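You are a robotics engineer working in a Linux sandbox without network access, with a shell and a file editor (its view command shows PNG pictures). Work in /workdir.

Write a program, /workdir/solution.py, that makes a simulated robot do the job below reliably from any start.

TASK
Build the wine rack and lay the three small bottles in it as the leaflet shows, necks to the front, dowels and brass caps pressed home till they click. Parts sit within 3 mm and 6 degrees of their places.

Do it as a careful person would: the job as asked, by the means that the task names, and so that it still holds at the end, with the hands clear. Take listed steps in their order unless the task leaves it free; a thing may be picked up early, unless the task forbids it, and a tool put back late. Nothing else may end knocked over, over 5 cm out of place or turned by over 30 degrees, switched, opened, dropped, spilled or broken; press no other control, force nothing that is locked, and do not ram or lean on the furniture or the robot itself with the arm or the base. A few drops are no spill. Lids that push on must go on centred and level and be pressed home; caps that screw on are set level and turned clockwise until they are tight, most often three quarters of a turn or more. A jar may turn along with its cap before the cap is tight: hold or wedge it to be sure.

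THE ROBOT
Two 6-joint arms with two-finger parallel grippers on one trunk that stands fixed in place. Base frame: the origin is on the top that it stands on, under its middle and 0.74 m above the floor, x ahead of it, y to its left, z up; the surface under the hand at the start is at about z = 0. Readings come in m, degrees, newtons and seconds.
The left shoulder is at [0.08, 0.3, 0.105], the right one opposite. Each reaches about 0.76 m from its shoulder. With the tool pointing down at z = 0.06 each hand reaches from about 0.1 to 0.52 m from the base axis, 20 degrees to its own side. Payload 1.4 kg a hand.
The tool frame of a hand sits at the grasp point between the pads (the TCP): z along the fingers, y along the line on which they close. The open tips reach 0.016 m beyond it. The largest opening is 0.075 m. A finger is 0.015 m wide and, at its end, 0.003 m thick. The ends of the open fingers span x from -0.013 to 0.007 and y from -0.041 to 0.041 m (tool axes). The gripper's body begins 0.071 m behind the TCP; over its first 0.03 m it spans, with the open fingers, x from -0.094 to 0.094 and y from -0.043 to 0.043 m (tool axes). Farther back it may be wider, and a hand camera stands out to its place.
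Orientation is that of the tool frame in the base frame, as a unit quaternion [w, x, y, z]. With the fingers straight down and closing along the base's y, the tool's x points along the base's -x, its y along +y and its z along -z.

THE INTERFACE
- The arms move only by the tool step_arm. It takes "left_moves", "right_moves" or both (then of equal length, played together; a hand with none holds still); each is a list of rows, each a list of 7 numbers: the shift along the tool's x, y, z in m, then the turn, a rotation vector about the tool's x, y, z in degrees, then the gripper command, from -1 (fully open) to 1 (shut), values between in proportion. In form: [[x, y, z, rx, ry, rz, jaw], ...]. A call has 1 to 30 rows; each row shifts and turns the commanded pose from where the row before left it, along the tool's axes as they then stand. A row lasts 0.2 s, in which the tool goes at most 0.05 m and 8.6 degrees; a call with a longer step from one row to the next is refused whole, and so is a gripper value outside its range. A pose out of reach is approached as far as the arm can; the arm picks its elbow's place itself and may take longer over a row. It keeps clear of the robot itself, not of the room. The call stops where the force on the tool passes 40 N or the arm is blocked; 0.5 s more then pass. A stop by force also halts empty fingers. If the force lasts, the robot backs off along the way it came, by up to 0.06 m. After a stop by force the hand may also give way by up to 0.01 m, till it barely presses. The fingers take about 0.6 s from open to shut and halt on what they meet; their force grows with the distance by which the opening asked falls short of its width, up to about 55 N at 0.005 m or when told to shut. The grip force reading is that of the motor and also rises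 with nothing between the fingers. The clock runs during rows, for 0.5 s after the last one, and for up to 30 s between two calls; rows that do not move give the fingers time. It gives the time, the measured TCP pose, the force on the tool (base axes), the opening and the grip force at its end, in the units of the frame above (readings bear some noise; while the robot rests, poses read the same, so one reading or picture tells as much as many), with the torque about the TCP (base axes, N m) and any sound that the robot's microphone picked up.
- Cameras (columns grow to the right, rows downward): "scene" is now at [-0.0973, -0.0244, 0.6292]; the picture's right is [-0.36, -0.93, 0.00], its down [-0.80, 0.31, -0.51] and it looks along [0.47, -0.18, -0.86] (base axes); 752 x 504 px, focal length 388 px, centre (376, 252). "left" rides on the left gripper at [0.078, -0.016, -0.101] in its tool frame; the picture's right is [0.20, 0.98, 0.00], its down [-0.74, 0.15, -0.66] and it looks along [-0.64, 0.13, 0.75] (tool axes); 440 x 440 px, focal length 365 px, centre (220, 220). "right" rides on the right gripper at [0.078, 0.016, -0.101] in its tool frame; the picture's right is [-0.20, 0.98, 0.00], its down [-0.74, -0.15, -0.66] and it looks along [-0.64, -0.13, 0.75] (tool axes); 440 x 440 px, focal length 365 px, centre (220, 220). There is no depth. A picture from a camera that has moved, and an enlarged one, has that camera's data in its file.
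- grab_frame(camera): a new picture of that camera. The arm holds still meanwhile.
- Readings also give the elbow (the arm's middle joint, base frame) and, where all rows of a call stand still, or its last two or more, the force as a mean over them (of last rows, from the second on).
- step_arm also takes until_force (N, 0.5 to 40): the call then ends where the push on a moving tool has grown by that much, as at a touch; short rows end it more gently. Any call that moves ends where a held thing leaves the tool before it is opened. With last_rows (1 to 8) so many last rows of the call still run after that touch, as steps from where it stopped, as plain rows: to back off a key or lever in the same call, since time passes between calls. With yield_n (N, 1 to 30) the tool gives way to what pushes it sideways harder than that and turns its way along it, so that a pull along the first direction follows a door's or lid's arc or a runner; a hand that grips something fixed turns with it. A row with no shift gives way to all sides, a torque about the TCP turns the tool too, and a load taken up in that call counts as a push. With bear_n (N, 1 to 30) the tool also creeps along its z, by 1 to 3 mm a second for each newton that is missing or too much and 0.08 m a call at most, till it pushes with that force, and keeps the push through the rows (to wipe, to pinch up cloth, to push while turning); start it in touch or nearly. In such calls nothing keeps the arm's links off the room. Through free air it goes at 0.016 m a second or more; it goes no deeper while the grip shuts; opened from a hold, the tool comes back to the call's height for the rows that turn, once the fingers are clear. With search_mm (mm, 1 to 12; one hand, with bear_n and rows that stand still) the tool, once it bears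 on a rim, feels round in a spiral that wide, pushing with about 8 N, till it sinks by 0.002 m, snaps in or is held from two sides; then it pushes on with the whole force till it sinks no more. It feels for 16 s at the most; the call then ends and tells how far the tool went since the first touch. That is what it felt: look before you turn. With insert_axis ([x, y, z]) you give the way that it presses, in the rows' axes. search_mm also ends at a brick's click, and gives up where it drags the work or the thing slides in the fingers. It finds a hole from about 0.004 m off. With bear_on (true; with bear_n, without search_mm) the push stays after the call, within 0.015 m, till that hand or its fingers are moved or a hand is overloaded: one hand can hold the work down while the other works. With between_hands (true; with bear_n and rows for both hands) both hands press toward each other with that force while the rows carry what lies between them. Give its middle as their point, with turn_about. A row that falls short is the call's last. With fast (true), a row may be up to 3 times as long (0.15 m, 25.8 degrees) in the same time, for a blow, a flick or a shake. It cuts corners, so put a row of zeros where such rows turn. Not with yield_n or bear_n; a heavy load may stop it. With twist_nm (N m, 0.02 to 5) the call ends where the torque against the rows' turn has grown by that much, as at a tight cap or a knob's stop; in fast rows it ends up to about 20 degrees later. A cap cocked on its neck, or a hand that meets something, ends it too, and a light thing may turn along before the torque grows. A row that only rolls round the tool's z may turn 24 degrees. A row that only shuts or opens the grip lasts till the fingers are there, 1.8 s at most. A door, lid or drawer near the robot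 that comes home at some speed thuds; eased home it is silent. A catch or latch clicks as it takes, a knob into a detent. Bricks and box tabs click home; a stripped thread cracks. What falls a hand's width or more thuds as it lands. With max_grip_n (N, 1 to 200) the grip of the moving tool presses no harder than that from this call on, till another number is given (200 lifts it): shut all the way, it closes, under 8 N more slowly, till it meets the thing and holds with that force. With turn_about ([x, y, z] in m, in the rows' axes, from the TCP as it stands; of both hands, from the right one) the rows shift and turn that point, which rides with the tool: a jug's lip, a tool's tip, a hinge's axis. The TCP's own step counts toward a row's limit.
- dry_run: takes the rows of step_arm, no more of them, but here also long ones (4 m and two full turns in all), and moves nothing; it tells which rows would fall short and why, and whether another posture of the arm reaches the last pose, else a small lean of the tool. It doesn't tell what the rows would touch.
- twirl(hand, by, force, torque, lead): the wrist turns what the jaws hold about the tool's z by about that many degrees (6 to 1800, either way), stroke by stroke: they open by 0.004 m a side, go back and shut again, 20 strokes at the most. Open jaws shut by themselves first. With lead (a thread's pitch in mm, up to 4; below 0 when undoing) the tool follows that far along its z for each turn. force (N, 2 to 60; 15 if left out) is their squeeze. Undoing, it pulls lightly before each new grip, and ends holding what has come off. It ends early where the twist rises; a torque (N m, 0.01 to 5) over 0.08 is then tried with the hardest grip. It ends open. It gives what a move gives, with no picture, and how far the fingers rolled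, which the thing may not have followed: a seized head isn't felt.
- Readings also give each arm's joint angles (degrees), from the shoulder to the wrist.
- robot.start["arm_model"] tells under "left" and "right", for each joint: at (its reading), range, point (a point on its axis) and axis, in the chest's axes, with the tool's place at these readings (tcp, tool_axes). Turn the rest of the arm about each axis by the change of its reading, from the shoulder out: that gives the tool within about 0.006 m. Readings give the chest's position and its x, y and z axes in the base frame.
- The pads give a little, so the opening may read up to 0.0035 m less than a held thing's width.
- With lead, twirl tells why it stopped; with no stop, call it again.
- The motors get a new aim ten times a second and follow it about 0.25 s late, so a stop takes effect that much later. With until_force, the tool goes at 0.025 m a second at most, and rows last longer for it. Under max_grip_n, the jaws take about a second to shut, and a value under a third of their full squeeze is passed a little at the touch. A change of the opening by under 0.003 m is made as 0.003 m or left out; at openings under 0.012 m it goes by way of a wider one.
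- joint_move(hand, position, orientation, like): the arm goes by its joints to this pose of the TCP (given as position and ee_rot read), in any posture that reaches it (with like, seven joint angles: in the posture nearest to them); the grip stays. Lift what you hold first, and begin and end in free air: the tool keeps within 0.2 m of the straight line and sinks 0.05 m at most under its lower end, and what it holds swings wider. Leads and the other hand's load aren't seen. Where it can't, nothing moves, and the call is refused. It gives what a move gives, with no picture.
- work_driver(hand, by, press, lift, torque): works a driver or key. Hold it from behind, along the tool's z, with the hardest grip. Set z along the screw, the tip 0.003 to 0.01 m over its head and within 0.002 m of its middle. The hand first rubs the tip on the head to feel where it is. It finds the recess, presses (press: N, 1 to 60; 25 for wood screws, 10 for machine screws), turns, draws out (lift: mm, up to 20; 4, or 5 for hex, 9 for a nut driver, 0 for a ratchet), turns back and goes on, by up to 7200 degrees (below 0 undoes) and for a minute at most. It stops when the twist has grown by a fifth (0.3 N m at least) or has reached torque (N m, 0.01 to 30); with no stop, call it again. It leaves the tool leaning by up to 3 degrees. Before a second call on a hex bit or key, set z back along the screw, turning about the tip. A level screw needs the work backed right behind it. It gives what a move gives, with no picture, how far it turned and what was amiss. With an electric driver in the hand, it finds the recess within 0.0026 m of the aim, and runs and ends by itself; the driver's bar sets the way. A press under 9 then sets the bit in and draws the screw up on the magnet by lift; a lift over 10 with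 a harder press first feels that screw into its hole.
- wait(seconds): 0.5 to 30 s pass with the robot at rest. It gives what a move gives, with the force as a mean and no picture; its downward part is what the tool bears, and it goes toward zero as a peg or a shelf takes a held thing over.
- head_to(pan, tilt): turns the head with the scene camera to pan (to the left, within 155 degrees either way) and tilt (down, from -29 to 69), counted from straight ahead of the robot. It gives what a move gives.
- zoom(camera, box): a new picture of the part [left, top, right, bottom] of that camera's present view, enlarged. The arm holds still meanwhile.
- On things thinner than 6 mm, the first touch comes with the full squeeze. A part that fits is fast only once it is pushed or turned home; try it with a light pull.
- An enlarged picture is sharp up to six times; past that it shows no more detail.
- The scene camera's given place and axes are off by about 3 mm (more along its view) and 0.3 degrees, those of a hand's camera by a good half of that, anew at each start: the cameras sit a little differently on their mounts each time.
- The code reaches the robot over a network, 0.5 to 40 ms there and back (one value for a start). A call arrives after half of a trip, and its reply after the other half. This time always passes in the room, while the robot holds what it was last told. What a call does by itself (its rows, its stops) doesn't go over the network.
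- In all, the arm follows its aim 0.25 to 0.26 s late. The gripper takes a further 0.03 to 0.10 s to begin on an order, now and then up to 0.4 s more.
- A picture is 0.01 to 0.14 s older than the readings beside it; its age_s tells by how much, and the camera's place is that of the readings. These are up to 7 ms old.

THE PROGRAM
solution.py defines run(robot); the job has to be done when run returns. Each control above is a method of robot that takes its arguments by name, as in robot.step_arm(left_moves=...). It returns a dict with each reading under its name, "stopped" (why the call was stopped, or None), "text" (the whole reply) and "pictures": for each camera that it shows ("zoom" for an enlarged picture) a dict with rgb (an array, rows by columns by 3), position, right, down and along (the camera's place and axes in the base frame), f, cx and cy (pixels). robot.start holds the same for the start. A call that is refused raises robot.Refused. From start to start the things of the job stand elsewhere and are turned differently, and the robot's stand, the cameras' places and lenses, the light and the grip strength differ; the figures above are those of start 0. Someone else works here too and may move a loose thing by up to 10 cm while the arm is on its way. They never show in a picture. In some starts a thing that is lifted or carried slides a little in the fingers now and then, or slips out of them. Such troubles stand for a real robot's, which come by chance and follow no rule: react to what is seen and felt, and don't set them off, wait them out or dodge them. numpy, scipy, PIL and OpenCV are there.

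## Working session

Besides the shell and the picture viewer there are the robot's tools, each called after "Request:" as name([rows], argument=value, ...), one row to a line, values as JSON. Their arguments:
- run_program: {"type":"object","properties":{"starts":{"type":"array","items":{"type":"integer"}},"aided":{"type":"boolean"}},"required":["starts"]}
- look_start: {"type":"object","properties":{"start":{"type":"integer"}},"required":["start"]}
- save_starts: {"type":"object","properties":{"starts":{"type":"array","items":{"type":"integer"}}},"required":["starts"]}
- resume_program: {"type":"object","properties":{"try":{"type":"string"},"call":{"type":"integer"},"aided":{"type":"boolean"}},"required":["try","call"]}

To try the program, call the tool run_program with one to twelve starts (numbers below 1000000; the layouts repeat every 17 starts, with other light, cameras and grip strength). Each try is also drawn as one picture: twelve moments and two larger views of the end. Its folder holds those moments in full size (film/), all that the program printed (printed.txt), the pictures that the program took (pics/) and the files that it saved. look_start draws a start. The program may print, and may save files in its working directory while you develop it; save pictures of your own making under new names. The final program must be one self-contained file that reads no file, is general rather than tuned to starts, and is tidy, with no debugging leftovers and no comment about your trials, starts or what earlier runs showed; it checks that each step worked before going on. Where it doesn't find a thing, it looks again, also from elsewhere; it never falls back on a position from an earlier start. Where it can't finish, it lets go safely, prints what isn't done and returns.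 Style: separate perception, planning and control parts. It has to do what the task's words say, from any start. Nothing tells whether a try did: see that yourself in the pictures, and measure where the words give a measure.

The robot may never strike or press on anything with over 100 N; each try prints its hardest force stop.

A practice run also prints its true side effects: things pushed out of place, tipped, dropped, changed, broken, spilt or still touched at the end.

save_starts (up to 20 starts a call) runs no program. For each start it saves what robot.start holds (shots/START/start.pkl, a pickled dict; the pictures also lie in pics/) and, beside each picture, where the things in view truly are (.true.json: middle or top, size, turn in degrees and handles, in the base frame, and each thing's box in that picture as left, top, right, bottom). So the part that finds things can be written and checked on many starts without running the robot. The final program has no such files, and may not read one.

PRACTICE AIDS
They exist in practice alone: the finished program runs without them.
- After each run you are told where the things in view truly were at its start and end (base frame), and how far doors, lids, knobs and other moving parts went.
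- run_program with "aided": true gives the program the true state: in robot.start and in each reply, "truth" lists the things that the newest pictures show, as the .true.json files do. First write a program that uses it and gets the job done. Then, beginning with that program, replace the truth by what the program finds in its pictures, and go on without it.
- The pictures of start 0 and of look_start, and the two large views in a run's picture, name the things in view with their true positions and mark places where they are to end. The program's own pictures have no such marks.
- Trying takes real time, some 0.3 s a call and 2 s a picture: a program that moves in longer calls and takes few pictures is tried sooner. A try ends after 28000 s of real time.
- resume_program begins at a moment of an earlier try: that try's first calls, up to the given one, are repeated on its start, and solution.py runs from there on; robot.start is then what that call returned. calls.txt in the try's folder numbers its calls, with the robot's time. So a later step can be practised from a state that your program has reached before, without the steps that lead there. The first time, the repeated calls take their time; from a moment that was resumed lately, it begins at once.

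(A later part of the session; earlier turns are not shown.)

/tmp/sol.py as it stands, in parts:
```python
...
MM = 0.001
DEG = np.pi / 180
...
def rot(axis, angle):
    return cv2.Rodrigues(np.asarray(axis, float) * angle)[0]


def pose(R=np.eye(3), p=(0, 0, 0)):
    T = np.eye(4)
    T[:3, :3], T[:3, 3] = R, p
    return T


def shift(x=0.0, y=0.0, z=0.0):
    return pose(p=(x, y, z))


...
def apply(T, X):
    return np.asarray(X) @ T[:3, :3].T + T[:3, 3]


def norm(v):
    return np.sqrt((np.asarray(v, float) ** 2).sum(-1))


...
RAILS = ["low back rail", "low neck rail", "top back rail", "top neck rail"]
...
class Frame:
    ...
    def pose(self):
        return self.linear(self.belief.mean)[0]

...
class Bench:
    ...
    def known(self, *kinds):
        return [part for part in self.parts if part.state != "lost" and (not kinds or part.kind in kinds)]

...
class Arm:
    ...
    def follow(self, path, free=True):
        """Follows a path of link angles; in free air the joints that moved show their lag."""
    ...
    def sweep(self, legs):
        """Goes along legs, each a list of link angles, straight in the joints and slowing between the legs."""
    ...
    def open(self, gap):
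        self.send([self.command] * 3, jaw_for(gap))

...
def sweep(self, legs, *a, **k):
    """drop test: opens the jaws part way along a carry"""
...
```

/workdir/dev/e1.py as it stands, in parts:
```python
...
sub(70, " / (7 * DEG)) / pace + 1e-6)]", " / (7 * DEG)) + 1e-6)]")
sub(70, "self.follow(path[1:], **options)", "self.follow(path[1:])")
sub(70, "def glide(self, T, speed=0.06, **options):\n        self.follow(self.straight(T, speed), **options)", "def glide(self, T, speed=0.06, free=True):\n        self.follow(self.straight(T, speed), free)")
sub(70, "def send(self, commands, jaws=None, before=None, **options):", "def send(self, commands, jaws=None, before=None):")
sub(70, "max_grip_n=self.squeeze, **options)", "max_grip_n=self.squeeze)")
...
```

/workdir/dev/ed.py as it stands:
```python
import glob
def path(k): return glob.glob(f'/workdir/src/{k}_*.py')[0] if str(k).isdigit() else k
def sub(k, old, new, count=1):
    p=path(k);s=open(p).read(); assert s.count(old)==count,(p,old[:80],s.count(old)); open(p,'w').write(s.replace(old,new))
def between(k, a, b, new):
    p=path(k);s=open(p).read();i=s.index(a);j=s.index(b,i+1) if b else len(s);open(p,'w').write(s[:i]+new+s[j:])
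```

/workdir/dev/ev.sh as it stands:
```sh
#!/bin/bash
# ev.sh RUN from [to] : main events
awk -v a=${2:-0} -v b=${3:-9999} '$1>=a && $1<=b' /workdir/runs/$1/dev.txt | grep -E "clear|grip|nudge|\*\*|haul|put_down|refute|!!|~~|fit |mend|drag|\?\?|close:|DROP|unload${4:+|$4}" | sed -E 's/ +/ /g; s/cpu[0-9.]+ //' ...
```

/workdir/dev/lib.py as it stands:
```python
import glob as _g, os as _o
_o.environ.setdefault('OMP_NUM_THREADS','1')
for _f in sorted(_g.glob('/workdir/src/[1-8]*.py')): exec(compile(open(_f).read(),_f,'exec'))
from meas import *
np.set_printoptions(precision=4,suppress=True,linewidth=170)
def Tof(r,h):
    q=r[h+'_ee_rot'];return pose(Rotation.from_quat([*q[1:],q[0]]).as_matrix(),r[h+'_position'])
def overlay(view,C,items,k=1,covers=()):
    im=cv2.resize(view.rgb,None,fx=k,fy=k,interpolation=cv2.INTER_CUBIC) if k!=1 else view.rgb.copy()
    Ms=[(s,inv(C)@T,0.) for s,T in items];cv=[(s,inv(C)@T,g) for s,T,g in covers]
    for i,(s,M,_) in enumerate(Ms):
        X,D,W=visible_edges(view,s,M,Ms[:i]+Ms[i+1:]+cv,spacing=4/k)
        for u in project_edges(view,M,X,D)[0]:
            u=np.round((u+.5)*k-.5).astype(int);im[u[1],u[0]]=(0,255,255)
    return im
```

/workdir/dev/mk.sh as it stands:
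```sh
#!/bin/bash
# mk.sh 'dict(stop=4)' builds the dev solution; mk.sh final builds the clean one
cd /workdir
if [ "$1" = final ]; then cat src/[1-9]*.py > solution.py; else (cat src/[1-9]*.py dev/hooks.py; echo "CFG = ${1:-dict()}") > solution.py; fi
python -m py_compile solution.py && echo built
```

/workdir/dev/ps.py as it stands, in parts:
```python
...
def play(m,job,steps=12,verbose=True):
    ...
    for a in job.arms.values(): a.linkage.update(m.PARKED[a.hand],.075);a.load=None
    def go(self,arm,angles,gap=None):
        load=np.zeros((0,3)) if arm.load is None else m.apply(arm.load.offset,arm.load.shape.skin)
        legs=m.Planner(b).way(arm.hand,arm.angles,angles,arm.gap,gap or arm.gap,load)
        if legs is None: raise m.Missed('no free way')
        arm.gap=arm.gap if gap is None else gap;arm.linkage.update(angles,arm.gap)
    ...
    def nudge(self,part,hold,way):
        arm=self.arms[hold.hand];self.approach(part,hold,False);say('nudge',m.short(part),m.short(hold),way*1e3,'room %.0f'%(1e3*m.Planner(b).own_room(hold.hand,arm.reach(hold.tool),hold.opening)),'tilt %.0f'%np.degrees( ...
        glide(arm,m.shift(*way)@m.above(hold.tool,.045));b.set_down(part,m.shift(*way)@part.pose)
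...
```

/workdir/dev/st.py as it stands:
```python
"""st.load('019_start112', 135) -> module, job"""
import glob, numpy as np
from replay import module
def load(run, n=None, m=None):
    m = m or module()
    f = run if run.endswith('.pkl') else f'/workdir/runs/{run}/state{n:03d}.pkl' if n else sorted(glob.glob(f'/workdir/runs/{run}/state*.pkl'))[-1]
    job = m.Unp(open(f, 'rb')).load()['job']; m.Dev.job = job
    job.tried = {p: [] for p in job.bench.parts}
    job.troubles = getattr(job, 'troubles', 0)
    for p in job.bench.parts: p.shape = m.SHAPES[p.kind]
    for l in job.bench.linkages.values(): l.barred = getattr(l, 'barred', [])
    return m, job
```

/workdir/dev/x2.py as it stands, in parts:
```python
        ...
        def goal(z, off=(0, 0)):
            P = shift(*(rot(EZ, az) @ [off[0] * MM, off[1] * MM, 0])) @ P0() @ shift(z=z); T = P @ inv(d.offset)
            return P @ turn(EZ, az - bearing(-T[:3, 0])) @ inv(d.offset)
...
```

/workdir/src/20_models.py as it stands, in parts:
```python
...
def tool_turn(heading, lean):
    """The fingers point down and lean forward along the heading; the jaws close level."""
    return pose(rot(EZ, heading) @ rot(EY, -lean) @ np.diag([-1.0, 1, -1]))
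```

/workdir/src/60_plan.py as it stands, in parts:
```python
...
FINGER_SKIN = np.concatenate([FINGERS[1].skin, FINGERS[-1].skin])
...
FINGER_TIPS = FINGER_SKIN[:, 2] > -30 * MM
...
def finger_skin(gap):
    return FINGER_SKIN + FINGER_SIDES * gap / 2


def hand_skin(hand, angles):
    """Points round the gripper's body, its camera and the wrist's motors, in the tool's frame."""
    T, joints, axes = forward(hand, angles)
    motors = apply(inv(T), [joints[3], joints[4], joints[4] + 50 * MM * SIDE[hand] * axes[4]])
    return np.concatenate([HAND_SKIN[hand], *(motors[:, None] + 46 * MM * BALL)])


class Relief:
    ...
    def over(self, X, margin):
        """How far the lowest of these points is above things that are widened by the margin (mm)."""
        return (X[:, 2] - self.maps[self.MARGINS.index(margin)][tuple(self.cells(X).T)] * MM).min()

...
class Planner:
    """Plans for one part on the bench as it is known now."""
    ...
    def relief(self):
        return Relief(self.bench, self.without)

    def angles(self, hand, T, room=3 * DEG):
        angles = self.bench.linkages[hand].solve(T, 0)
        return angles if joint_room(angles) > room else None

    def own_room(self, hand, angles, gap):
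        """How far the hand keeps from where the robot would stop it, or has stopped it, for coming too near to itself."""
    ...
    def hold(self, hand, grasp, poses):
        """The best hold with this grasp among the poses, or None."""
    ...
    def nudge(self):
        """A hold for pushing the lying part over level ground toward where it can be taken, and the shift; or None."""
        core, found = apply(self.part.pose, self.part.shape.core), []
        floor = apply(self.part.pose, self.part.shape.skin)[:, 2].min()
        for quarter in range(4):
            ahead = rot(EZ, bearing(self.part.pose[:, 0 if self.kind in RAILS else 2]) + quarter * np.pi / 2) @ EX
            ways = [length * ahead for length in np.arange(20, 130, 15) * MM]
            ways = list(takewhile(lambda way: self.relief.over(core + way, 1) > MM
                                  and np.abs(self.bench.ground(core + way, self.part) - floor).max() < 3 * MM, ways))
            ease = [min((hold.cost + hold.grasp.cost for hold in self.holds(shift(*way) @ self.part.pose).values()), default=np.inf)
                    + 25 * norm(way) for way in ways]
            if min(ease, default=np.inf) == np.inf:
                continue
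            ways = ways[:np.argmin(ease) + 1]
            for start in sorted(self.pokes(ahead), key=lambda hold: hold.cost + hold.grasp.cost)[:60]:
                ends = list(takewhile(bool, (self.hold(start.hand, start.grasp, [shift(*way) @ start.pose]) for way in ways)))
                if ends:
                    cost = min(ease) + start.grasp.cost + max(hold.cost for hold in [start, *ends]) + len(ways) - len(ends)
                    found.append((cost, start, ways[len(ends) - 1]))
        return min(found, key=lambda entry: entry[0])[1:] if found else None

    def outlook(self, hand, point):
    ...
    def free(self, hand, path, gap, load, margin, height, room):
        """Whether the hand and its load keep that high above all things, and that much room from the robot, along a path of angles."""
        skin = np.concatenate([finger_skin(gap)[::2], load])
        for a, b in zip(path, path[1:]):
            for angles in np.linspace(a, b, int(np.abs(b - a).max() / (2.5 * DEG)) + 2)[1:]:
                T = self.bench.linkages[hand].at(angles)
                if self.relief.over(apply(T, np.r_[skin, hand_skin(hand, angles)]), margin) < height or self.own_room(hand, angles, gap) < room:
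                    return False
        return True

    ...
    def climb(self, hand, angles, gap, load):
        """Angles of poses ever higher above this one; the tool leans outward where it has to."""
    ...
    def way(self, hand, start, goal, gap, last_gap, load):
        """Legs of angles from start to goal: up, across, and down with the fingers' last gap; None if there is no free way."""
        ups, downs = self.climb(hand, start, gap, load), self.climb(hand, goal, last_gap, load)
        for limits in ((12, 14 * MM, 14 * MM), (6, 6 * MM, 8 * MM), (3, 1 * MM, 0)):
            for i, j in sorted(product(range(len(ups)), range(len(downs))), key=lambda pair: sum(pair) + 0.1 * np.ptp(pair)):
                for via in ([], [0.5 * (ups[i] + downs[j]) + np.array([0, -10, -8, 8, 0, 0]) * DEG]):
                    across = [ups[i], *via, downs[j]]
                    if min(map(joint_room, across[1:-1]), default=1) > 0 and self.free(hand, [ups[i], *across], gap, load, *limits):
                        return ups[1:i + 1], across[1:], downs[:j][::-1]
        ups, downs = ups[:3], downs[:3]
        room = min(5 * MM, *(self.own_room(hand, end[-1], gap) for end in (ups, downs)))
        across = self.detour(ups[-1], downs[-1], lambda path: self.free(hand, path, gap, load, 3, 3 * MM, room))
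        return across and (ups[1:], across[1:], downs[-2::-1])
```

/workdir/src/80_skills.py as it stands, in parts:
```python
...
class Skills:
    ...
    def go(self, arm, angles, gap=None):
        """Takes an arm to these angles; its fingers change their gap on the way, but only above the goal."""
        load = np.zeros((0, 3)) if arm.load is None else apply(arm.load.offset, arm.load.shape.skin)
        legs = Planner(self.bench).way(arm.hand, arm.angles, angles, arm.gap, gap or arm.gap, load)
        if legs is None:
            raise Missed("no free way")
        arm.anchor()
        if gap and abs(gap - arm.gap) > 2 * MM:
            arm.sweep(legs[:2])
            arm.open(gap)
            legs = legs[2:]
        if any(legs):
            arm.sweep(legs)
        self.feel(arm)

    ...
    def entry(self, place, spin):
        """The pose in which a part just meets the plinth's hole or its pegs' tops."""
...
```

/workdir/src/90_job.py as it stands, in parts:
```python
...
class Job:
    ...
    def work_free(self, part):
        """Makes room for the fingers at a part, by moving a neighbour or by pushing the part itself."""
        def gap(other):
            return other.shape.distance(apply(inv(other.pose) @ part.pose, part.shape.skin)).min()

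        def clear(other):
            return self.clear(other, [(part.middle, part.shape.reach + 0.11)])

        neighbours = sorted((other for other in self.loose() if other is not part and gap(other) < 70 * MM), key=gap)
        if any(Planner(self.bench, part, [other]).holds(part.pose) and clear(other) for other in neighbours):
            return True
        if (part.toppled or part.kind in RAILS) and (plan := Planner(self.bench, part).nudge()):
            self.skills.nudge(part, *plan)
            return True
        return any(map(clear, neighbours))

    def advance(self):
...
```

```bash
cd /workdir/dev; ./ev.sh 027_start294 130 700 'aim|look' | grep -v "look scene" | head -90
```

```text
130 196s look left f364 n12 post3 0.83 d[-1.4 0. 0.1]
130 196s put_down left 
133 200s look left f364 n7 post3 0.89
139 207s look left f364 n7 
139 207s nudge dowel1[130 230 6] hold(left lean 102 x -14 z -13 slack 4 cost 4.9 head -106 roll -15) 
144 232s look left f364 n5 parts_board 0.90 d[-0.5 -0. 0.1]|post1 0.90|dowel1 0.77 d[ 0.8 0.1 -1.2]
146 234s look left f364 n5 parts_board 0.90|post1 0.92|dowel1 0.76
146 234s aim: off 0.1 F [2.1 0.9 3.1] gap 5.0 tool [132.7 192.2 30.4]
169 258s nudge dowel1[131 290 6] hold(left lean 68 x -14 z 63 slack 5 cost 3.6 head 61 roll 6) 
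173 280s look left f364 n5 parts_board 0.90|post2 0.98|dowel1 0.96 d[-0.2 -0.3 0.6]
175 282s look left f364 n5 parts_board 0.89|post2 0.97|dowel1 0.95
175 282s aim: off 0.7 F [ 0.4 -1.4 2.8] gap 5.0 tool [136.8 328.9 31.9]
199 304s nudge dowel1[127 273 6] hold(left lean 66 x -13 z 62 slack 5 cost 6.6 head 94 roll 29) 
202 328s look left f364 n5 parts_board 0.39|post2 0.89|dowel1 0.90
204 329s look left f364 n5 parts_board 0.77|post2 0.91|dowel1 0.87
205 330s aim: off 0.1 F [ 1.3 -1.4 2.2] gap 5.0 tool [137.2 311. 30.3]
229 352s nudge dowel1[124 257 6] hold(left lean 123 x -14 z -18 slack 5 cost 7.0 head 40 roll 29) 
232 374s look left f364 n4 parts_board 0.70|dowel1 0.84 d[ 0.1 0.3 -0.6]
234 376s look left f364 n4 parts_board 0.70|dowel1 0.83
234 376s aim: off 0.8 F [-1.4 -2. 2.8] gap 5.0 tool [124.3 214. 30.4]
258 399s nudge dowel1[123 265 6] hold(left lean 57 x -12 z 64 slack 5 cost 8.2 head 109 roll 39) 
261 421s look left f364 n5 parts_board 0.80|post2 0.89|dowel1 0.89
263 422s look left f364 n5 parts_board 0.89|post2 0.89|dowel1 0.87
263 422s aim: off 0.9 F [ 1.1 -0.5 3.5] gap 5.0 tool [135.4 304.9 26.7]
286 444s nudge dowel1[128 248 6] hold(left lean 123 x -14 z -18 slack 5 cost 5.7 head 40 roll 29) 
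289 469s look left f364 n4 parts_board 0.70|dowel1 0.75
291 470s look left f364 n4 parts_board 0.68|dowel1 0.81 d[ 0.2 0.2 -0.6]
294 473s aim: off 0.2 F [0.7 0.6 2.5] gap 5.0 tool [125. 206. 30.6]
317 495s nudge dowel1[127 256 6] hold(left lean 123 x -14 z -18 slack 5 cost 6.9 head 40 roll 29) 
320 520s look left f364 n4 parts_board 0.71|dowel1 0.86
322 522s look left f364 n4 parts_board 0.70|dowel1 0.79
322 522s aim: off 0.7 F [1.6 1. 2.4] gap 5.0 tool [124.2 213.1 30.5]
345 543s nudge dowel1[128 267 6] hold(left lean 84 x -14 z -9 slack 2 cost 12.3 head -103 roll -25) 
348 570s look left f364 n5 parts_board 0.73|post2 0.84|dowel1 0.93
350 571s look left f364 n5 parts_board 0.65|post2 0.82|dowel1 0.95
353 574s aim: off 0.5 F [-0.9 -1. 2.5] gap 5.0 tool [128.9 233.2 29.8]
378 600s nudge dowel1[131 283 6] hold(left lean 63 x -13 z 64 slack 9 cost 4.2 head 59 roll 0) 
381 623s look left f364 n5 parts_board 0.89|post2 0.93|dowel1 0.92
383 624s look left f364 n5 parts_board 0.90|post2 0.92|dowel1 0.93
383 624s aim: off 0.2 F [-1.2 0.6 3.6] gap 5.0 tool [138.8 323.6 31.7]
406 645s nudge dowel1[128 267 6] hold(left lean 58 x -14 z 64 slack 4 cost 8.6 head 96 roll 23) 
409 670s look left f364 n5 parts_board 0.63|post2 0.86|dowel1 0.92
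411 671s look left f364 n5 parts_board 0.69|post2 0.88|dowel1 0.91
411 671s aim: off 0.4 F [ 0.5 -1. 2.8] gap 5.0 tool [138.6 306. 30.3]
435 693s nudge dowel1[123 253 6] hold(left lean 122 x -14 z -18 slack 5 cost 8.1 head 40 roll 29) 
438 718s look left f364 n4 parts_board 0.73|dowel1 0.82
440 720s look left f364 n4 parts_board 0.72|dowel1 0.79
440 720s aim: off 0.3 F [1.7 2.2 3.7] gap 5.0 tool [120.5 209.6 30.2]
463 742s nudge dowel1[124 264 6] hold(left lean 55 x -12 z 65 slack 4 cost 8.3 head 109 roll 39) 
466 767s look left f364 n5 parts_board 0.86|post2 0.87|dowel1 0.89
468 768s look left f364 n5 parts_board 0.91|post2 0.90|dowel1 0.93
469 769s aim: off 0.5 F [-0.4 -0.7 1.8] gap 5.0 tool [138. 303.2 28.3]
493 793s nudge dowel1[124 250 6] hold(left lean 122 x -14 z -18 slack 5 cost 7.6 head 40 roll 29) 
496 816s look left f364 n4 parts_board 0.72|dowel1 0.83
498 817s look left f364 n4 parts_board 0.72|dowel1 0.81
498 817s aim: off 0.5 F [1.6 1.5 3.2] gap 5.0 tool [120.2 206.2 30.4]
520 838s nudge dowel1[124 259 6] hold(left lean 57 x -13 z 64 slack 4 cost 9.6 head 96 roll 23) 
523 863s look left f364 n5 parts_board 0.62|post2 0.85|dowel1 0.94
525 864s look left f364 n5 parts_board 0.54|post2 0.83|dowel1 0.91
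527 866s aim: off 0.9 F [-1.1 1.4 2.7] gap 5.0 tool [136.4 297.5 30.1]
529 869s ** the arm fell short
552 889s nudge dowel1[124 258 6] hold(left lean 122 x -14 z -18 slack 5 cost 8.7 head 40 roll 29) 
555 912s look left f364 n4 parts_board 0.74|dowel1 0.81
557 913s look left f364 n4 parts_board 0.73|dowel1 0.80
557 913s aim: off 0.6 F [ 0.3 -1.2 2.1] gap 5.0 tool [119.8 215.6 30.4]
579 935s nudge dowel1[124 265 6] hold(left lean 55 x -12 z 65 slack 2 cost 10.1 head 109 roll 39) 
582 959s look left f364 n5 parts_board 0.88|post2 0.88|dowel1 0.91
584 960s look left f364 n5 parts_board 0.93|post2 0.90|dowel1 0.94
584 960s aim: off 0.4 F [ 1.5 -1.9 3.1] gap 5.0 tool [139.5 303.6 28.3]
608 984s nudge dowel1[123 250 6] hold(left lean 121 x -14 z -18 slack 5 cost 8.2 head 40 roll 29) 
611 1006s look left f364 n4 parts_board 0.72|dowel1 0.82
613 1008s look left f364 n4 parts_board 0.72|dowel1 0.81
613 1008s aim: off 0.2 F [-1.6 -1. 3.1] gap 5.0 tool [119.1 207.6 31.1]
636 1029s clear post2[187 271 50] 
636 1029s grip post2[187 271 50] hold(left lean 0 x 0 z 45 slack 9 cost 0.9 head 15 roll 0)
641 1054s look left f364 n7 
643 1057s close: F [1.1 2.8 4.4] gap 22.7 tool [186.4 271.6 52.6]
645 1059s look left f364 n8 post2 0.87 d[0.7 0.3 0.4]
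645 1059s put_down left 
648 1062s look left f364 n6 post2 0.92 d[0.1 0.1 0.5]
654 1069s look left f364 n5 parts_board 0.91|post2 0.91|post3 0.89
654 1069s nudge dowel1[124 259 5] hold(left lean 98 x -14 z -20 slack 2 cost 12.9 head 73 roll 25) 
656 1094s ** the arm fell short
679 1111s nudge dowel1[124 259 5] hold(left lean 98 x -14 z -20 slack 2 cost 12.9 head 73 roll 25) 
681 1138s ** the arm fell short
```

```bash
cd /workdir/dev; cat > e13.py <<'EOF'
from ed import *
sub(60, '''        """A hold for pushing the lying part over level ground toward where it can be taken, and the shift; or None."""''',
        '''        """The best push of the lying part over level ground toward where it can be taken: the way then left, the hold, the shift."""''')
sub(60, '''max(hold.cost for hold in [start, *ends]) + len(ways) - len(ends)
                    found.append((cost, start, ways[len(ends) - 1]))
        return min(found, key=lambda entry: entry[0])[1:] if found else None
''', '''max(hold.cost for hold in [start, *ends])
                    found.append((cost, norm(ways[-1] - ways[len(ends) - 1]), start, ways[len(ends) - 1]))
        return min(found, key=lambda entry: entry[1::-1], default=(0, np.inf, None, None))[1:]
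''')
sub(90, '''        if (part.toppled or part.kind in RAILS) and (plan := Planner(self.bench, part).nudge()):
            self.skills.nudge(part, *plan)
            return True
        return any(map(clear, neighbours))
''', '''        left, hold, way = Planner(self.bench, part).nudge() if part.toppled or part.kind in RAILS else (np.inf, None, None)
        if left and any(map(clear, neighbours)):
            return True
        if hold:
            self.skills.nudge(part, hold, way)
        return hold is not None
''')
sub(80, '''its fingers change their gap on the way, but only above the goal."""''', '''its fingers close up above the start, or open above the goal."""''')
sub(80, '''            arm.sweep(legs[:2])
            arm.open(gap)
            legs = legs[2:]
        if any(legs):
            arm.sweep(legs)
''', '''            first = 1 if gap < arm.gap else 2
            arm.sweep(legs[:first])
            arm.open(gap)
            legs = legs[first:]
        arm.sweep(legs)
''')
sub(70, '''        self.follow(path[1:])

    def reach''', '''        if path[1:]:
            self.follow(path[1:])

    def reach''')
sub(60, '''        skin = np.concatenate([finger_skin(gap)[::2], load])
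''', '''        skin = np.concatenate([finger_skin(gap)[::2], load if len(load) else FINGER_SKIN[FINGER_TIPS][::4]])
''')
sub(60, '''        """Legs of angles from start to goal: up, across, and down with the fingers' last gap; None if there is no free way."""
        ups, downs = self.climb(hand, start, gap, load), self.climb(hand, goal, last_gap, load)
''', '''        """Legs of angles from start to goal: up, across with the narrower gap, and down with the last; None if there is no free way."""
        ups, downs, gap = self.climb(hand, start, gap, load), self.climb(hand, goal, last_gap, load), min(gap, last_gap)
''')
EOF
python e13.py; ./mk.sh 'dict(stop=4,troubles=6)'
sed -i 's/^    def go(self,arm,angles,gap=None):/    def go(self,arm,angles,gap=None):/' ps.py
python ps.py 027_start277 134 6; python ps.py 027_start294 139 6;  python ps.py 027_start260 143 6
```

```text
built
   grip post2[185 277  50] hold(left lean 0 x 0 z 45 slack 9 cost 0.9 head 15 roll 0) room 21
   put post2[315 395  41] up 1.00 roll 0
   cpu 10
   nudge dowel3[129 236   5] hold(left lean 102 x -13 z 75 slack 4 cost 9.7 head -106 roll -25) [  -2. -110.    0.] room 10 tilt 27
   cpu 8
   grip dowel3[127 126   6] hold(left lean -90 x 10 z 24 slack 7 cost 1.4 head 178 roll 0) room 23
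   put dowel3[225 -10  22] up 0.00 roll 63
   grip dowel3[225 -10  22] hold(right lean -40 x 9 z 38 slack 7 cost 0.5 head 44 roll 0) room 25
   put dowel3[210 -40  40] up 1.00 roll 0
   grip dowel3[210 -40  40] hold(right lean 14 x 0 z 37 slack 9 cost 0.8 head 59 roll 0) room 103
   fit place(dowel 95 -60)
   grip low_back[262 177  19] hold(left lean 29 x 0 z 19 slack 7 cost 1.1 head -89 roll 0) room 72
   fit place(low back rail 0 60)
   grip post2[187 271  50] hold(left lean 0 x 0 z 45 slack 9 cost 0.9 head 14 roll 0) room 22
   put post2[315 395  41] up 1.00 roll 0
   cpu 21
   nudge dowel1[130 230   6] hold(left lean 103 x -14 z 74 slack 4 cost 9.3 head -106 roll -25) [  -3.3 -110.     0. ] room 10 tilt 27
   cpu 19
   grip dowel1[127 120   6] hold(left lean -90 x 10 z 24 slack 7 cost 1.4 head 178 roll 0) room 23
   put dowel1[240 -40  22] up 0.00 roll 90
   grip dowel1[240 -40  22] hold(right lean -40 x 9 z 24 slack 9 cost 0.4 head 44 roll 0) room 20
   put dowel1[270 -55  40] up 1.00 roll 0
   grip dowel1[270 -55  40] hold(right lean 14 x 0 z 37 slack 9 cost 0.8 head 45 roll 0) room 131
   fit place(dowel 95 -60)
   grip low_back[262 170  19] hold(left lean 29 x 0 z 19 slack 7 cost 1.1 head -90 roll 0) room 72
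   fit place(low back rail 0 60)Traceback (most recent call last):
  File "/workdir/dev/ps.py", line 53, in <module>
    m,job=from_bench(sys.argv[1]) if sys.argv[1].isdigit() else st.load(sys.argv[1],int(sys.argv[2]) if len(sys.argv)>2 else None)
                                                                ~~~~~~~^^^^^^^^^^^^^^^^^^^^^^^^^^^^^^^^^^^^^^^^^^^^^^^^^^^^^^^^^^^
  File "/workdir/dev/st.py", line 7, in load
    job = m.Unp(open(f, 'rb')).load()['job']; m.Dev.job = job
                ~~~~^^^^^^^^^
FileNotFoundError: [Errno 2] No such file or directory: '/workdir/runs/027_start260/state143.pkl'
```

Request:
run_program(starts=[328,345,362,379], aided=true)

```text
start 328: the program ran to its end; ended at 502 s after 301 calls; force stops 0; side effects: none; picture: runs/028_start328/film.png
truly, at the start (base frame, m): limestone plinth middle [0.246, -0.099, 0.008], turned -89.0 degrees; rack post middle [0.125, 0.199, 0.042], turned 65.0 degrees; rack post middle [0.187, 0.275, 0.051], turned 9.0 degrees; rack post middle [0.213, 0.144, 0.051], turned -90.0 degrees; rack post middle [0.39, -0.002, 0.042], turned -124.0 degrees; two bottle back rail middle [0.263, 0.175, 0.019], turned -90.0 degrees; two bottle neck rail middle [0.311, 0.175, 0.025], turned -90.0 degrees; one bottle back rail middle [0.359, 0.175, 0.019], turned -90.0 degrees; one bottle neck rail middle [0.446, 0.259, 0.022], turned 77.0 degrees; small merlot bottle middle [0.32, -0.375, 0.043], turned -91.0 degrees; small rose bottle middle [0.319, -0.455, 0.043], turned -91.0 degrees; small chardonnay bottle middle [0.321, -0.295, 0.043], turned -91.0 degrees; beech dowel middle [0.13, 0.234, 0.006], turned 179.0 degrees; brass post cap middle [0.169, -0.28, 0.02], turned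 -91.0 degrees; beech dowel middle [0.162, 0.206, 0.035], turned -90.0 degrees; beech dowel middle [0.162, 0.144, 0.035], turned -90.0 degrees
truly, at the end (base frame, m): limestone plinth middle [0.246, -0.099, 0.008], turned -89.0 degrees; rack post middle [0.348, 0.329, 0.042], turned 79.0 degrees; rack post middle [0.316, 0.389, 0.042], turned 9.0 degrees; rack post middle [0.213, 0.144, 0.051], turned -90.0 degrees; rack post middle [0.39, -0.002, 0.042], turned -124.0 degrees; two bottle back rail middle [0.263, 0.175, 0.019], turned -90.0 degrees; two bottle neck rail middle [0.311, 0.175, 0.025], turned -90.0 degrees; one bottle back rail middle [0.359, 0.175, 0.019], turned -90.0 degrees; one bottle neck rail middle [0.446, 0.259, 0.022], turned 77.0 degrees; small merlot bottle middle [0.32, -0.375, 0.043], turned -91.0 degrees; small rose bottle middle [0.319, -0.455, 0.043], turned -91.0 degrees; small chardonnay bottle middle [0.321, -0.295, 0.043], turned -91.0 degrees; beech dowel middle [0.134, 0.233, 0.006], turned -179.0 degrees; brass post cap middle [0.169, -0.28, 0.02], turned -91.0 degrees; beech dowel middle [0.307, -0.193, 0.028], turned -105.0 degrees; brass post cap middle [0.168, -0.342, 0.02], turned -91.0 degrees
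Trouble: the arm fell short.
Trouble: the arm fell short.
Trouble: the arm fell short.
Trouble: the arm fell short.
Trouble: the arm fell short.
Trouble: there is no way to fit the dowel.
done 3 troubles 6 t 501.8 cpu 135 MB 319

start 345: the program ran to its end; ended at 403 s after 267 calls; force stops 0; side effects: none; picture: runs/028_start345/film.png
truly, at the start (base frame, m): limestone plinth middle [0.246, -0.099, 0.008], turned -89.0 degrees; rack post middle [0.125, 0.199, 0.042], turned 65.0 degrees; rack post middle [0.187, 0.275, 0.051], turned 9.0 degrees; rack post middle [0.213, 0.144, 0.051], turned -90.0 degrees; rack post middle [0.39, -0.002, 0.042], turned -124.0 degrees; two bottle back rail middle [0.263, 0.175, 0.019], turned -90.0 degrees; two bottle neck rail middle [0.311, 0.175, 0.025], turned -90.0 degrees; one bottle back rail middle [0.359, 0.175, 0.019], turned -90.0 degrees; one bottle neck rail middle [0.446, 0.259, 0.022], turned 77.0 degrees; small merlot bottle middle [0.32, -0.375, 0.043], turned -91.0 degrees; small rose bottle middle [0.319, -0.455, 0.043], turned -91.0 degrees; small chardonnay bottle middle [0.321, -0.295, 0.043], turned -91.0 degrees; beech dowel middle [0.13, 0.234, 0.006], turned 179.0 degrees; brass post cap middle [0.169, -0.28, 0.02], turned -91.0 degrees; beech dowel middle [0.162, 0.206, 0.035], turned -90.0 degrees; beech dowel middle [0.162, 0.144, 0.035], turned -90.0 degrees
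truly, at the end (base frame, m): limestone plinth middle [0.246, -0.099, 0.008], turned -89.0 degrees; rack post middle [0.345, 0.332, 0.042], turned 80.0 degrees; rack post middle [0.314, 0.393, 0.042], turned 8.0 degrees; rack post middle [0.213, 0.144, 0.051], turned -90.0 degrees; rack post middle [0.39, -0.002, 0.042], turned -124.0 degrees; two bottle back rail middle [0.263, 0.175, 0.019], turned -90.0 degrees; two bottle neck rail middle [0.311, 0.175, 0.025], turned -90.0 degrees; one bottle back rail middle [0.359, 0.175, 0.019], turned -90.0 degrees; one bottle neck rail middle [0.446, 0.259, 0.022], turned 77.0 degrees; small merlot bottle middle [0.32, -0.375, 0.043], turned -91.0 degrees; small rose bottle middle [0.319, -0.455, 0.043], turned -91.0 degrees; small chardonnay bottle middle [0.321, -0.295, 0.043], turned -91.0 degrees; beech dowel middle [0.188, -0.195, 0.028], turned 137.0 degrees; brass post cap middle [0.169, -0.28, 0.02], turned -91.0 degrees; beech dowel middle [0.307, -0.193, 0.029], turned -105.0 degrees; brass post cap middle [0.168, -0.342, 0.02], turned -91.0 degrees
done 4 troubles 0 t 403.0 cpu 77 MB 322

start 362: the program ran to its end; ended at 431 s after 294 calls; force stops 0; side effects: none; picture: runs/028_start362/film.png
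truly, at the start (base frame, m): limestone plinth middle [0.246, -0.099, 0.008], turned -89.0 degrees; rack post middle [0.125, 0.199, 0.042], turned 65.0 degrees; rack post middle [0.187, 0.275, 0.051], turned 9.0 degrees; rack post middle [0.213, 0.144, 0.051], turned -90.0 degrees; rack post middle [0.39, -0.002, 0.042], turned -124.0 degrees; two bottle back rail middle [0.263, 0.175, 0.019], turned -90.0 degrees; two bottle neck rail middle [0.311, 0.175, 0.025], turned -90.0 degrees; one bottle back rail middle [0.359, 0.175, 0.019], turned -90.0 degrees; one bottle neck rail middle [0.446, 0.259, 0.022], turned 77.0 degrees; small merlot bottle middle [0.32, -0.375, 0.043], turned -91.0 degrees; small rose bottle middle [0.319, -0.455, 0.043], turned -91.0 degrees; small chardonnay bottle middle [0.321, -0.295, 0.043], turned -91.0 degrees; beech dowel middle [0.13, 0.234, 0.006], turned 179.0 degrees; brass post cap middle [0.169, -0.28, 0.02], turned -91.0 degrees; beech dowel middle [0.162, 0.206, 0.035], turned -90.0 degrees; beech dowel middle [0.162, 0.144, 0.035], turned -90.0 degrees
truly, at the end (base frame, m): limestone plinth middle [0.246, -0.099, 0.008], turned -89.0 degrees; rack post middle [0.345, 0.324, 0.042], turned 95.0 degrees; rack post middle [0.312, 0.399, 0.042], turned 9.0 degrees; rack post middle [0.213, 0.144, 0.051], turned -90.0 degrees; rack post middle [0.39, -0.002, 0.042], turned -124.0 degrees; two bottle back rail middle [0.249, 0.201, 0.019], turned -90.0 degrees; two bottle neck rail middle [0.311, 0.175, 0.025], turned -90.0 degrees; one bottle back rail middle [0.359, 0.175, 0.019], turned -90.0 degrees; one bottle neck rail middle [0.446, 0.259, 0.022], turned 77.0 degrees; small merlot bottle middle [0.32, -0.375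, 0.043], turned -91.0 degrees; small rose bottle middle [0.319, -0.455, 0.043], turned -91.0 degrees; small chardonnay bottle middle [0.321, -0.295, 0.043], turned -91.0 degrees; beech dowel middle [0.187, -0.195, 0.028], turned 91.0 degrees; brass post cap middle [0.169, -0.28, 0.02], turned -91.0 degrees; beech dowel middle [0.307, -0.193, 0.028], turned -105.0 degrees; brass post cap middle [0.168, -0.342, 0.02], turned -91.0 degrees
done 4 troubles 0 t 430.8 cpu 101 MB 344

start 379: the program ran to its end; ended at 350 s after 272 calls; force stops 0; side effects: none; picture: runs/028_start379/film.png
truly, at the start (base frame, m): limestone plinth middle [0.246, -0.099, 0.008], turned -89.0 degrees; rack post middle [0.125, 0.199, 0.042], turned 65.0 degrees; rack post middle [0.187, 0.275, 0.051], turned 9.0 degrees; rack post middle [0.213, 0.144, 0.051], turned -90.0 degrees; rack post middle [0.39, -0.002, 0.042], turned -124.0 degrees; two bottle back rail middle [0.263, 0.175, 0.019], turned -90.0 degrees; two bottle neck rail middle [0.311, 0.175, 0.025], turned -90.0 degrees; one bottle back rail middle [0.359, 0.175, 0.019], turned -90.0 degrees; one bottle neck rail middle [0.446, 0.259, 0.022], turned 77.0 degrees; small merlot bottle middle [0.32, -0.375, 0.043], turned -91.0 degrees; small rose bottle middle [0.319, -0.455, 0.043], turned -91.0 degrees; small chardonnay bottle middle [0.321, -0.295, 0.043], turned -91.0 degrees; beech dowel middle [0.13, 0.234, 0.006], turned 179.0 degrees; brass post cap middle [0.169, -0.28, 0.02], turned -91.0 degrees; beech dowel middle [0.162, 0.206, 0.035], turned -90.0 degrees; beech dowel middle [0.162, 0.144, 0.035], turned -90.0 degrees
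truly, at the end (base frame, m): limestone plinth middle [0.246, -0.099, 0.008], turned -89.0 degrees; rack post middle [0.349, 0.334, 0.042], turned 95.0 degrees; rack post middle [0.318, 0.393, 0.042], turned 9.0 degrees; rack post middle [0.213, 0.144, 0.051], turned -90.0 degrees; rack post middle [0.39, -0.002, 0.042], turned -124.0 degrees; two bottle back rail middle [0.263, 0.175, 0.019], turned -90.0 degrees; two bottle neck rail middle [0.311, 0.175, 0.025], turned -90.0 degrees; one bottle back rail middle [0.359, 0.175, 0.019], turned -90.0 degrees; one bottle neck rail middle [0.446, 0.259, 0.022], turned 77.0 degrees; small merlot bottle middle [0.32, -0.375, 0.043], turned -91.0 degrees; small rose bottle middle [0.319, -0.455, 0.043], turned -91.0 degrees; small chardonnay bottle middle [0.321, -0.295, 0.043], turned -91.0 degrees; beech dowel middle [0.13, 0.234, 0.006], turned 179.0 degrees; brass post cap middle [0.169, -0.28, 0.02], turned -91.0 degrees; beech dowel middle [0.307, -0.193, 0.028], turned -105.0 degrees; brass post cap middle [0.168, -0.342, 0.02], turned -91.0 degrees
Trouble: the arm fell short.
Trouble: the arm fell short.
Trouble: there is no way to fit the dowel.
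Trouble: there is no way to fit the dowel.
Trouble: there is no way to fit the dowel.
Trouble: there is no way to fit the dowel.
done 3 troubles 6 t 349.4 cpu 75 MB 264
```

```bash
cd /workdir/dev; python g1.py '028*' | cut -c1-230; for r in 328 379 345 362; do ./ev.sh 028_start$r 130 400 'aim' | grep -A8 nudge | head -24; done
```

```text
/workdir/runs/028_start328
  BAD 183 1 left [122. 287.  32.] [ 40. -12. 145.  74.  87. -63.] gap 5 5 plateL:-2(b10) sh:-2(b14) up:4(b14) | plateL:-2(b10) sh:-2(b14) up:4(b14) y; short by 0.007 m and 2.0 degrees [ 9. -4. -1.]
  BAD 205 1 left [129. 282.  21.] [  1. -13. 146.  72.  99.  80.] gap 5 5 sh:8(b4) plateL:9(b0) up:15(b4) | sh:8(b4) plateL:9(b0) up:15(b4) y; short by 0.003 m and 0.0 degrees [ 4. -3.  8.]
  BAD 224 21 left [127. 283.  38.] [ 19. -19. 144.  78.  77. -87.] gap 5 5 sh:-2(b14) plateL:2(b10) up:4(b14) | sh:-2(b14) plateL:2(b10) up:4(b14) y; short by 0.003 m and 1.0 degrees [10.  2.  2.]
  BAD 241 21 left [122. 285.  38.] [   5.  -14.  143.   82.   72. -103.] gap 5 5 plateL:-2(b10) sh:-1(b14) up:5(b14) | plateL:-2(b10) sh:-1(b14) up:5(b14) y; short by 0.004 m and 2.0 degrees [9. 2. 2.]
  BAD 286 28 right [121. 301.  52.] [76. 55. 53. 31. 60.  6.] gap 5 5 osh:-5(b0) oup:-5(b1) ohand:-4(b15) | osh:-5(b0) oup:-5(b1) ohand:-4(b15) m; short by 0.005 m and 0.0 degrees [ 6. -4. 11.]
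  ok  ohand:-7(b15) oup:-4(b1) osh:-3(b0) 288 1 [75. 53. 53. 32. 61.  6.]
/workdir/runs/028_start345
  ok  sh:-1(b14) plateL:1(b10) up:5(b14) 181 20 [ 40. -14. 144.  75.  87. -65.]
/workdir/runs/028_start362
  ok  plateL:-2(b10) sh:-1(b14) up:5(b14) 198 1 [ 33. -13. 145.  75.  83. -70.]
/workdir/runs/028_start379
  BAD 171 1 left [127. 284.  20.] [ 39. -11. 147.  70.  87. -62.] gap 5 5 sh:5(b14) plateL:6(b10) up:12(b17) | sh:5(b14) plateL:6(b10) up:12(b17) y; short by 0.006 m and 1.0 degrees [ 3. -1.  8.]
  BAD 199 1 left [122. 278.  26.] [ 21. -18. 147.  75.  76. -87.] gap 5 5 plateL:-1(b10) sh:-1(b14) up:5(b14) | plateL:-1(b10) sh:-1(b14) up:5(b14) y; short by 0.006 m and 1.0 degrees [12.  1.  2.]
  ok  sh:-2(b14) plateL:0(b10) up:4(b14) 195 22 [ 21. -19. 145.  78.  76. -86.]
175 264s nudge dowel3[129 240 6] hold(left lean 104 x -14 z 74 slack 4 cost 9.9 head -106 roll -25) 
183 283s ** the arm fell short
199 302s nudge dowel3[129 243 6] hold(left lean 96 x -13 z 59 slack 4 cost 7.7 head 75 roll 26) 
204 324s aim: off 0.6 F [ 0.2 -3.9 3.1] gap 5.1 tool [131.9 277.6 33.4]
205 325s ** the arm fell short
222 343s nudge dowel3[129 243 6] hold(left lean 81 x -14 z 66 slack 2 cost 12.2 head -102 roll -22) 
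224 364s ** the arm fell short
239 383s nudge dowel3[129 243 6] hold(left lean 68 x -14 z 67 slack 2 cost 12.1 head -98 roll -23) 
241 403s ** the arm fell short
258 422s nudge dowel3[129 244 5] hold(left lean 53 x -13 z 65 slack 2 cost 11.6 head -67 roll -35) 
263 436s aim: off 0.7 F [ 0.2 -2.5 3. ] gap 5.1 tool [132.3 286. 27.4]
282 464s nudge dowel3[132 238 6] hold(right lean 130 x -13 z 62 slack 2 cost 12.3 head 65 roll 28) 
286 482s ** the arm fell short
301 502s ** there is no way to fit the dowel
163 242s nudge dowel3[128 235 6] hold(left lean 103 x -14 z 74 slack 2 cost 11.9 head -106 roll -25) 
170 260s aim: off 0.9 F [1.2 2.8 4.3] gap 5.2 tool [131.1 284.5 29.4]
171 261s ** the arm fell short
193 281s nudge dowel3[128 235 6] hold(left lean 81 x -13 z 66 slack 2 cost 12.5 head -102 roll -22) 
199 298s ** the arm fell short
221 318s ** there is no way to fit the dowel
239 329s ** there is no way to fit the dowel
255 339s ** there is no way to fit the dowel
272 349s ** there is no way to fit the dowel
177 264s nudge dowel3[130 237 5] hold(left lean 104 x -14 z 74 slack 4 cost 9.8 head -106 roll -25) 
184 283s aim: off 0.5 F [1.6 1. 2.8] gap 4.9 tool [134.3 287. 30.3]
204 313s grip dowel3[107 168 7] hold(left lean 90 x -10 z 38 slack 5 cost 2.7 head -110 roll -11)
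211 328s aim: off 0.4 F [-0.5 0.4 4.5] gap 21.1 tool [103.8 153.3 31.7]
214 331s close: F [ 0.7 -1.3 10.2] gap 10.5 tool [104.8 153.5 17.7]
216 333s put_down left 
225 344s grip dowel3[229 -5 22] hold(right lean 58 x -11 z 38 slack 9 cost 0.6 head -44 roll 0)
232 360s close: F [0.9 0.2 3.4] gap 10.5 tool [238.3 -13.3 33.9]
234 361s put_down right 
189 270s nudge dowel3[133 234 7] hold(left lean 97 x -13 z 69 slack 4 cost 9.1 head -105 roll -26) 
199 301s aim: off 0.9 F [0.6 0.4 1.6] gap 5.0 tool [136.9 279.6 31.4]
226 335s grip dowel3[111 161 6] hold(left lean -90 x 10 z 24 slack 5 cost 5.9 head -18 roll 0)
232 347s aim: off 1.0 F [2.2 1.2 3.4] gap 57.1 tool [110.9 159.8 32.2]
235 351s close: F [-0.1 -2.2 5.6] gap 46.8 tool [112. 159. 17.8]
237 352s ~~ refit dowel3 held 0.88 [ 1.1 -0.4 1.1] [-0. -0. -0.8]
237 352s put_down left 
248 365s grip dowel3[241 -24 22] hold(right lean -40 x 9 z 38 slack 9 cost 0.4 head 45 roll 0)
255 381s close: F [ 0.7 -1.8 3.3] gap 10.4 tool [230.8 -34.2 31.6]
```

```bash
cd /workdir/dev; sed -n 28,62p ../src/20_models.py; cat > g9.py <<'EOF'
import st, numpy as np, sys
from itertools import product
np.set_printoptions(precision=0, suppress=True, linewidth=200)
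m, job = st.load('028_start379', 163); b = job.bench; DEG = m.DEG; MM = .001
d = [p for p in b.known('dowel') if p.toppled][0]
P = m.Planner(b, d, b.known('post')); print(d.middle * 1e3, b.known('parts board')[0].pose[:3, 3] * 1e3)
skin = m.apply(d.pose, d.shape.skin); ahead = -m.EY; aside = np.cross(m.EZ, ahead)
for z, off in product((3, 5, 7), (0, -3)):
    out = []
    for az, tilt, spin in product(range(0, 360, 15), (18, 27, 36, 45, 54), range(0, 360, 15)):
        T = m.pose(m.rot(m.rot(m.EZ, az * DEG) @ m.EY, -tilt * DEG) @ m.tool_turn(spin * DEG, 0)[:3, :3])
        tips = m.apply(T, m.finger_skin(.003)); h = tips[:, 2] - tips[:, 2].min()
        behind = (skin @ ahead).min() - 3 * MM - (tips[h < (14 - z) * MM] @ ahead).max()
        spot = behind * ahead + ((d.middle - tips[h < (10 - z) * MM].mean(0)) @ aside + off * MM) * aside
        T = m.shift(*spot[:2], z * MM - tips[:, 2].min()) @ T
        for hand in m.SIDE:
            q = P.angles(hand, T)
            if q is None or q[2] < 24 * DEG: continue
            if P.relief.over(m.apply(T, m.hand_skin(hand, q)), 6) < .003 or P.relief.over(m.apply(T, m.finger_skin(.003)), 1) < 0: continue
            qs = [P.angles(hand, m.shift(0, -y, h) @ T, 0) for y, h in ((0, -.009), (0, .018), (.03, -.009), (.06, -.009), (.09, -.009))]
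            if any(a is None for a in qs): continue
            out.append((min(P.own_room(hand, a, .003) for a in qs) * 1e3, hand, az, tilt, spin, q / DEG, T[:3, 3] * 1e3))
    out.sort(key=lambda e: -e[0]); print(z, off); [print('   %.0f' % o[0], *o[1:]) for o in out[:3]]
EOF
python g9.py
```

```text
def cradle(x, height, depth, radius):
    top, boxes = notched(115, height, (80, 0, -80), depth, radius)
    bar = Bar([(-115, 0), (115, 0)] + top, 24, [(-115, 115, height - depth)] + boxes)
    return bar, level(x * MM, 0, 9 * MM, np.pi / 2)


CORNERS = [(x, y) for y in (60, -60) for x in (-95, 95)]
DOME = [(10.3 * np.cos(a) ** 0.93, 14.5 + 7.5 * np.sin(a) ** 0.93, 0) for a in np.linspace(0, np.pi / 2, 7)[:-1]]
BOTTLE = Turned([(0, 0, 0), (23.5, 0, 0.3), (26, 3, 0), (26, 19, 0.6), (26, 26, 0.6), (26, 78.5, 0.6), (26, 89.5, 0.6),
                 (26, 114, 0), (12, 140, 0), (12, 152.5, 1), (12, 190, 0.6), (0, 190, 0)],
                [(26, 2, 114), (19, 113, 127), (12, 126, 190)])
SHAPES = {
    "leaflet": slab(2, 420, 297),
    "parts board": Group((slab(290, 250, 9), np.eye(4)),
                         (slab(24, 222, 15, [(0, y, 15, 7) for y in (-93, -31, 31, 93)]), shift(-123 * MM, 0, 9 * MM))),
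    "bottle board": Group((slab(290, 250, 9), np.eye(4)), cradle(-19, 30, 8, 13), cradle(101, 19, 11, 27)),
    "plinth": slab(230, 160, 16, [(x, y, 16, 6.3) for x, y in CORNERS]),
    "low back rail": rail(20, [37, -37], 13, 27),
    "low neck rail": rail(32, [37, -37], 11, 13),
    "top back rail": rail(20, [0], 13, 27),
    "top neck rail": rail(32, [0], 11, 13),
    "dowel": Turned([(0, 0, 0), (4.4, 0, 0.5), (5.9, 1.5, 0), (5.9, 46.5, 0), (4.4, 48, 0.5), (0, 48, 0)], [(5.9, 1, 47)]),
    "post": Turned([(0, 0, 0), (12, 0, 1), (12, 49.7, 0.7), (6, 49.7, 0.4), (6, 81.1, 0.2), (4.1, 83, 0.4), (0, 83, 0)],
                   [(12, 0, 49.7), (6, 49, 82)]),
    "cap": Turned([(0, 0, 0), (10.3, 0, 1), *DOME, (0, 22, 0)], [(10.3, 0, 15), (7, 14, 20)]),
    "rose": BOTTLE, "chardonnay": BOTTLE, "merlot": BOTTLE,
}
BOARDS = ["parts board", "bottle board"]
RAILS = ["low back rail", "low neck rail", "top back rail", "top neck rail"]
BOTTLES = ["rose", "chardonnay", "merlot"]
FIXTURES = ["leaflet"] + BOARDS
SUPPORTS = BOARDS + ["plinth"] + RAILS
KIT = FIXTURES + ["plinth"] + BOTTLES + RAILS + 4 * ["cap"] + 4 * ["post"] + 4 * ["dowel"]


[128.  235.    5.6] [282.7 175.3  -0.1]
3 0
   16 left 120 36 60 [ 32.3  -6.4 143.4  73.7 108.1 100.1] [131.1 266.2  19.7]
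   13 left 150 27 75 [ 12.  -13.4 146.3  71.1 100.5  92. ] [132.4 267.9  19.6]
   9 left 180 27 270 [ 26.8 -10.  145.1  67.8  80.4 -62.7] [133.2 275.   18.9]
3 -3
   13 left 120 36 60 [ 32.9  -6.9 143.9  73.9 107.8 100.6] [128.1 266.2  19.7]
   10 left 150 27 75 [ 12.2 -14.1 146.8  71.4 100.4  92.3] [129.4 267.9  19.6]
   9 left 165 27 75 [  4.2 -11.9 146.9  69.9  97.4  83.6] [129.5 268.7  18.9]
5 0
   16 left 120 36 60 [ 32.2  -6.6 143.   74.2 108.2 100. ] [131.7 266.2  21.7]
   13 left 150 27 75 [ 12.  -13.7 146.   71.7 100.5  92.1] [132.  267.9  21.6]
   12 left 180 36 90 [ -3.3  -1.9 143.7  72.5  94.7  90.8] [134.2 268.2  20.2]
5 -3
   13 left 120 36 60 [ 32.8  -7.1 143.5  74.4 107.9 100.5] [128.7 266.2  21.7]
   12 left 150 36 75 [ 14.9  -3.3 142.6  73.9 101.3  95.9] [130.6 267.2  21.1]
   11 left 165 36 75 [  5.8  -1.  142.7  72.2  98.   85.8] [130.8 268.4  20.2]
7 0
   14 left 135 27 60 [ 20.7 -13.3 145.   71.3 103.1  86.2] [131.9 265.3  23.6]
   13 left 150 27 75 [ 12.7 -13.8 145.6  72.3 100.2  92.7] [132.3 266.   23.6]
   12 left 165 27 75 [  4.5 -11.9 145.8  70.9  97.2  84. ] [131.8 267.6  22.9]
7 -3
   14 left 120 36 60 [ 33.7  -6.7 142.6  75.1 107.3 101.3] [129.8 262.3  23.7]
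   12 left 150 45 75 [ 16.8   6.9 138.4  77.1 101.9  98.8] [131.8 266.5  22.1]
   12 left 150 36 75 [ 15.6  -3.5 142.2  74.6 100.9  96.5] [130.4 265.   23.1]
```

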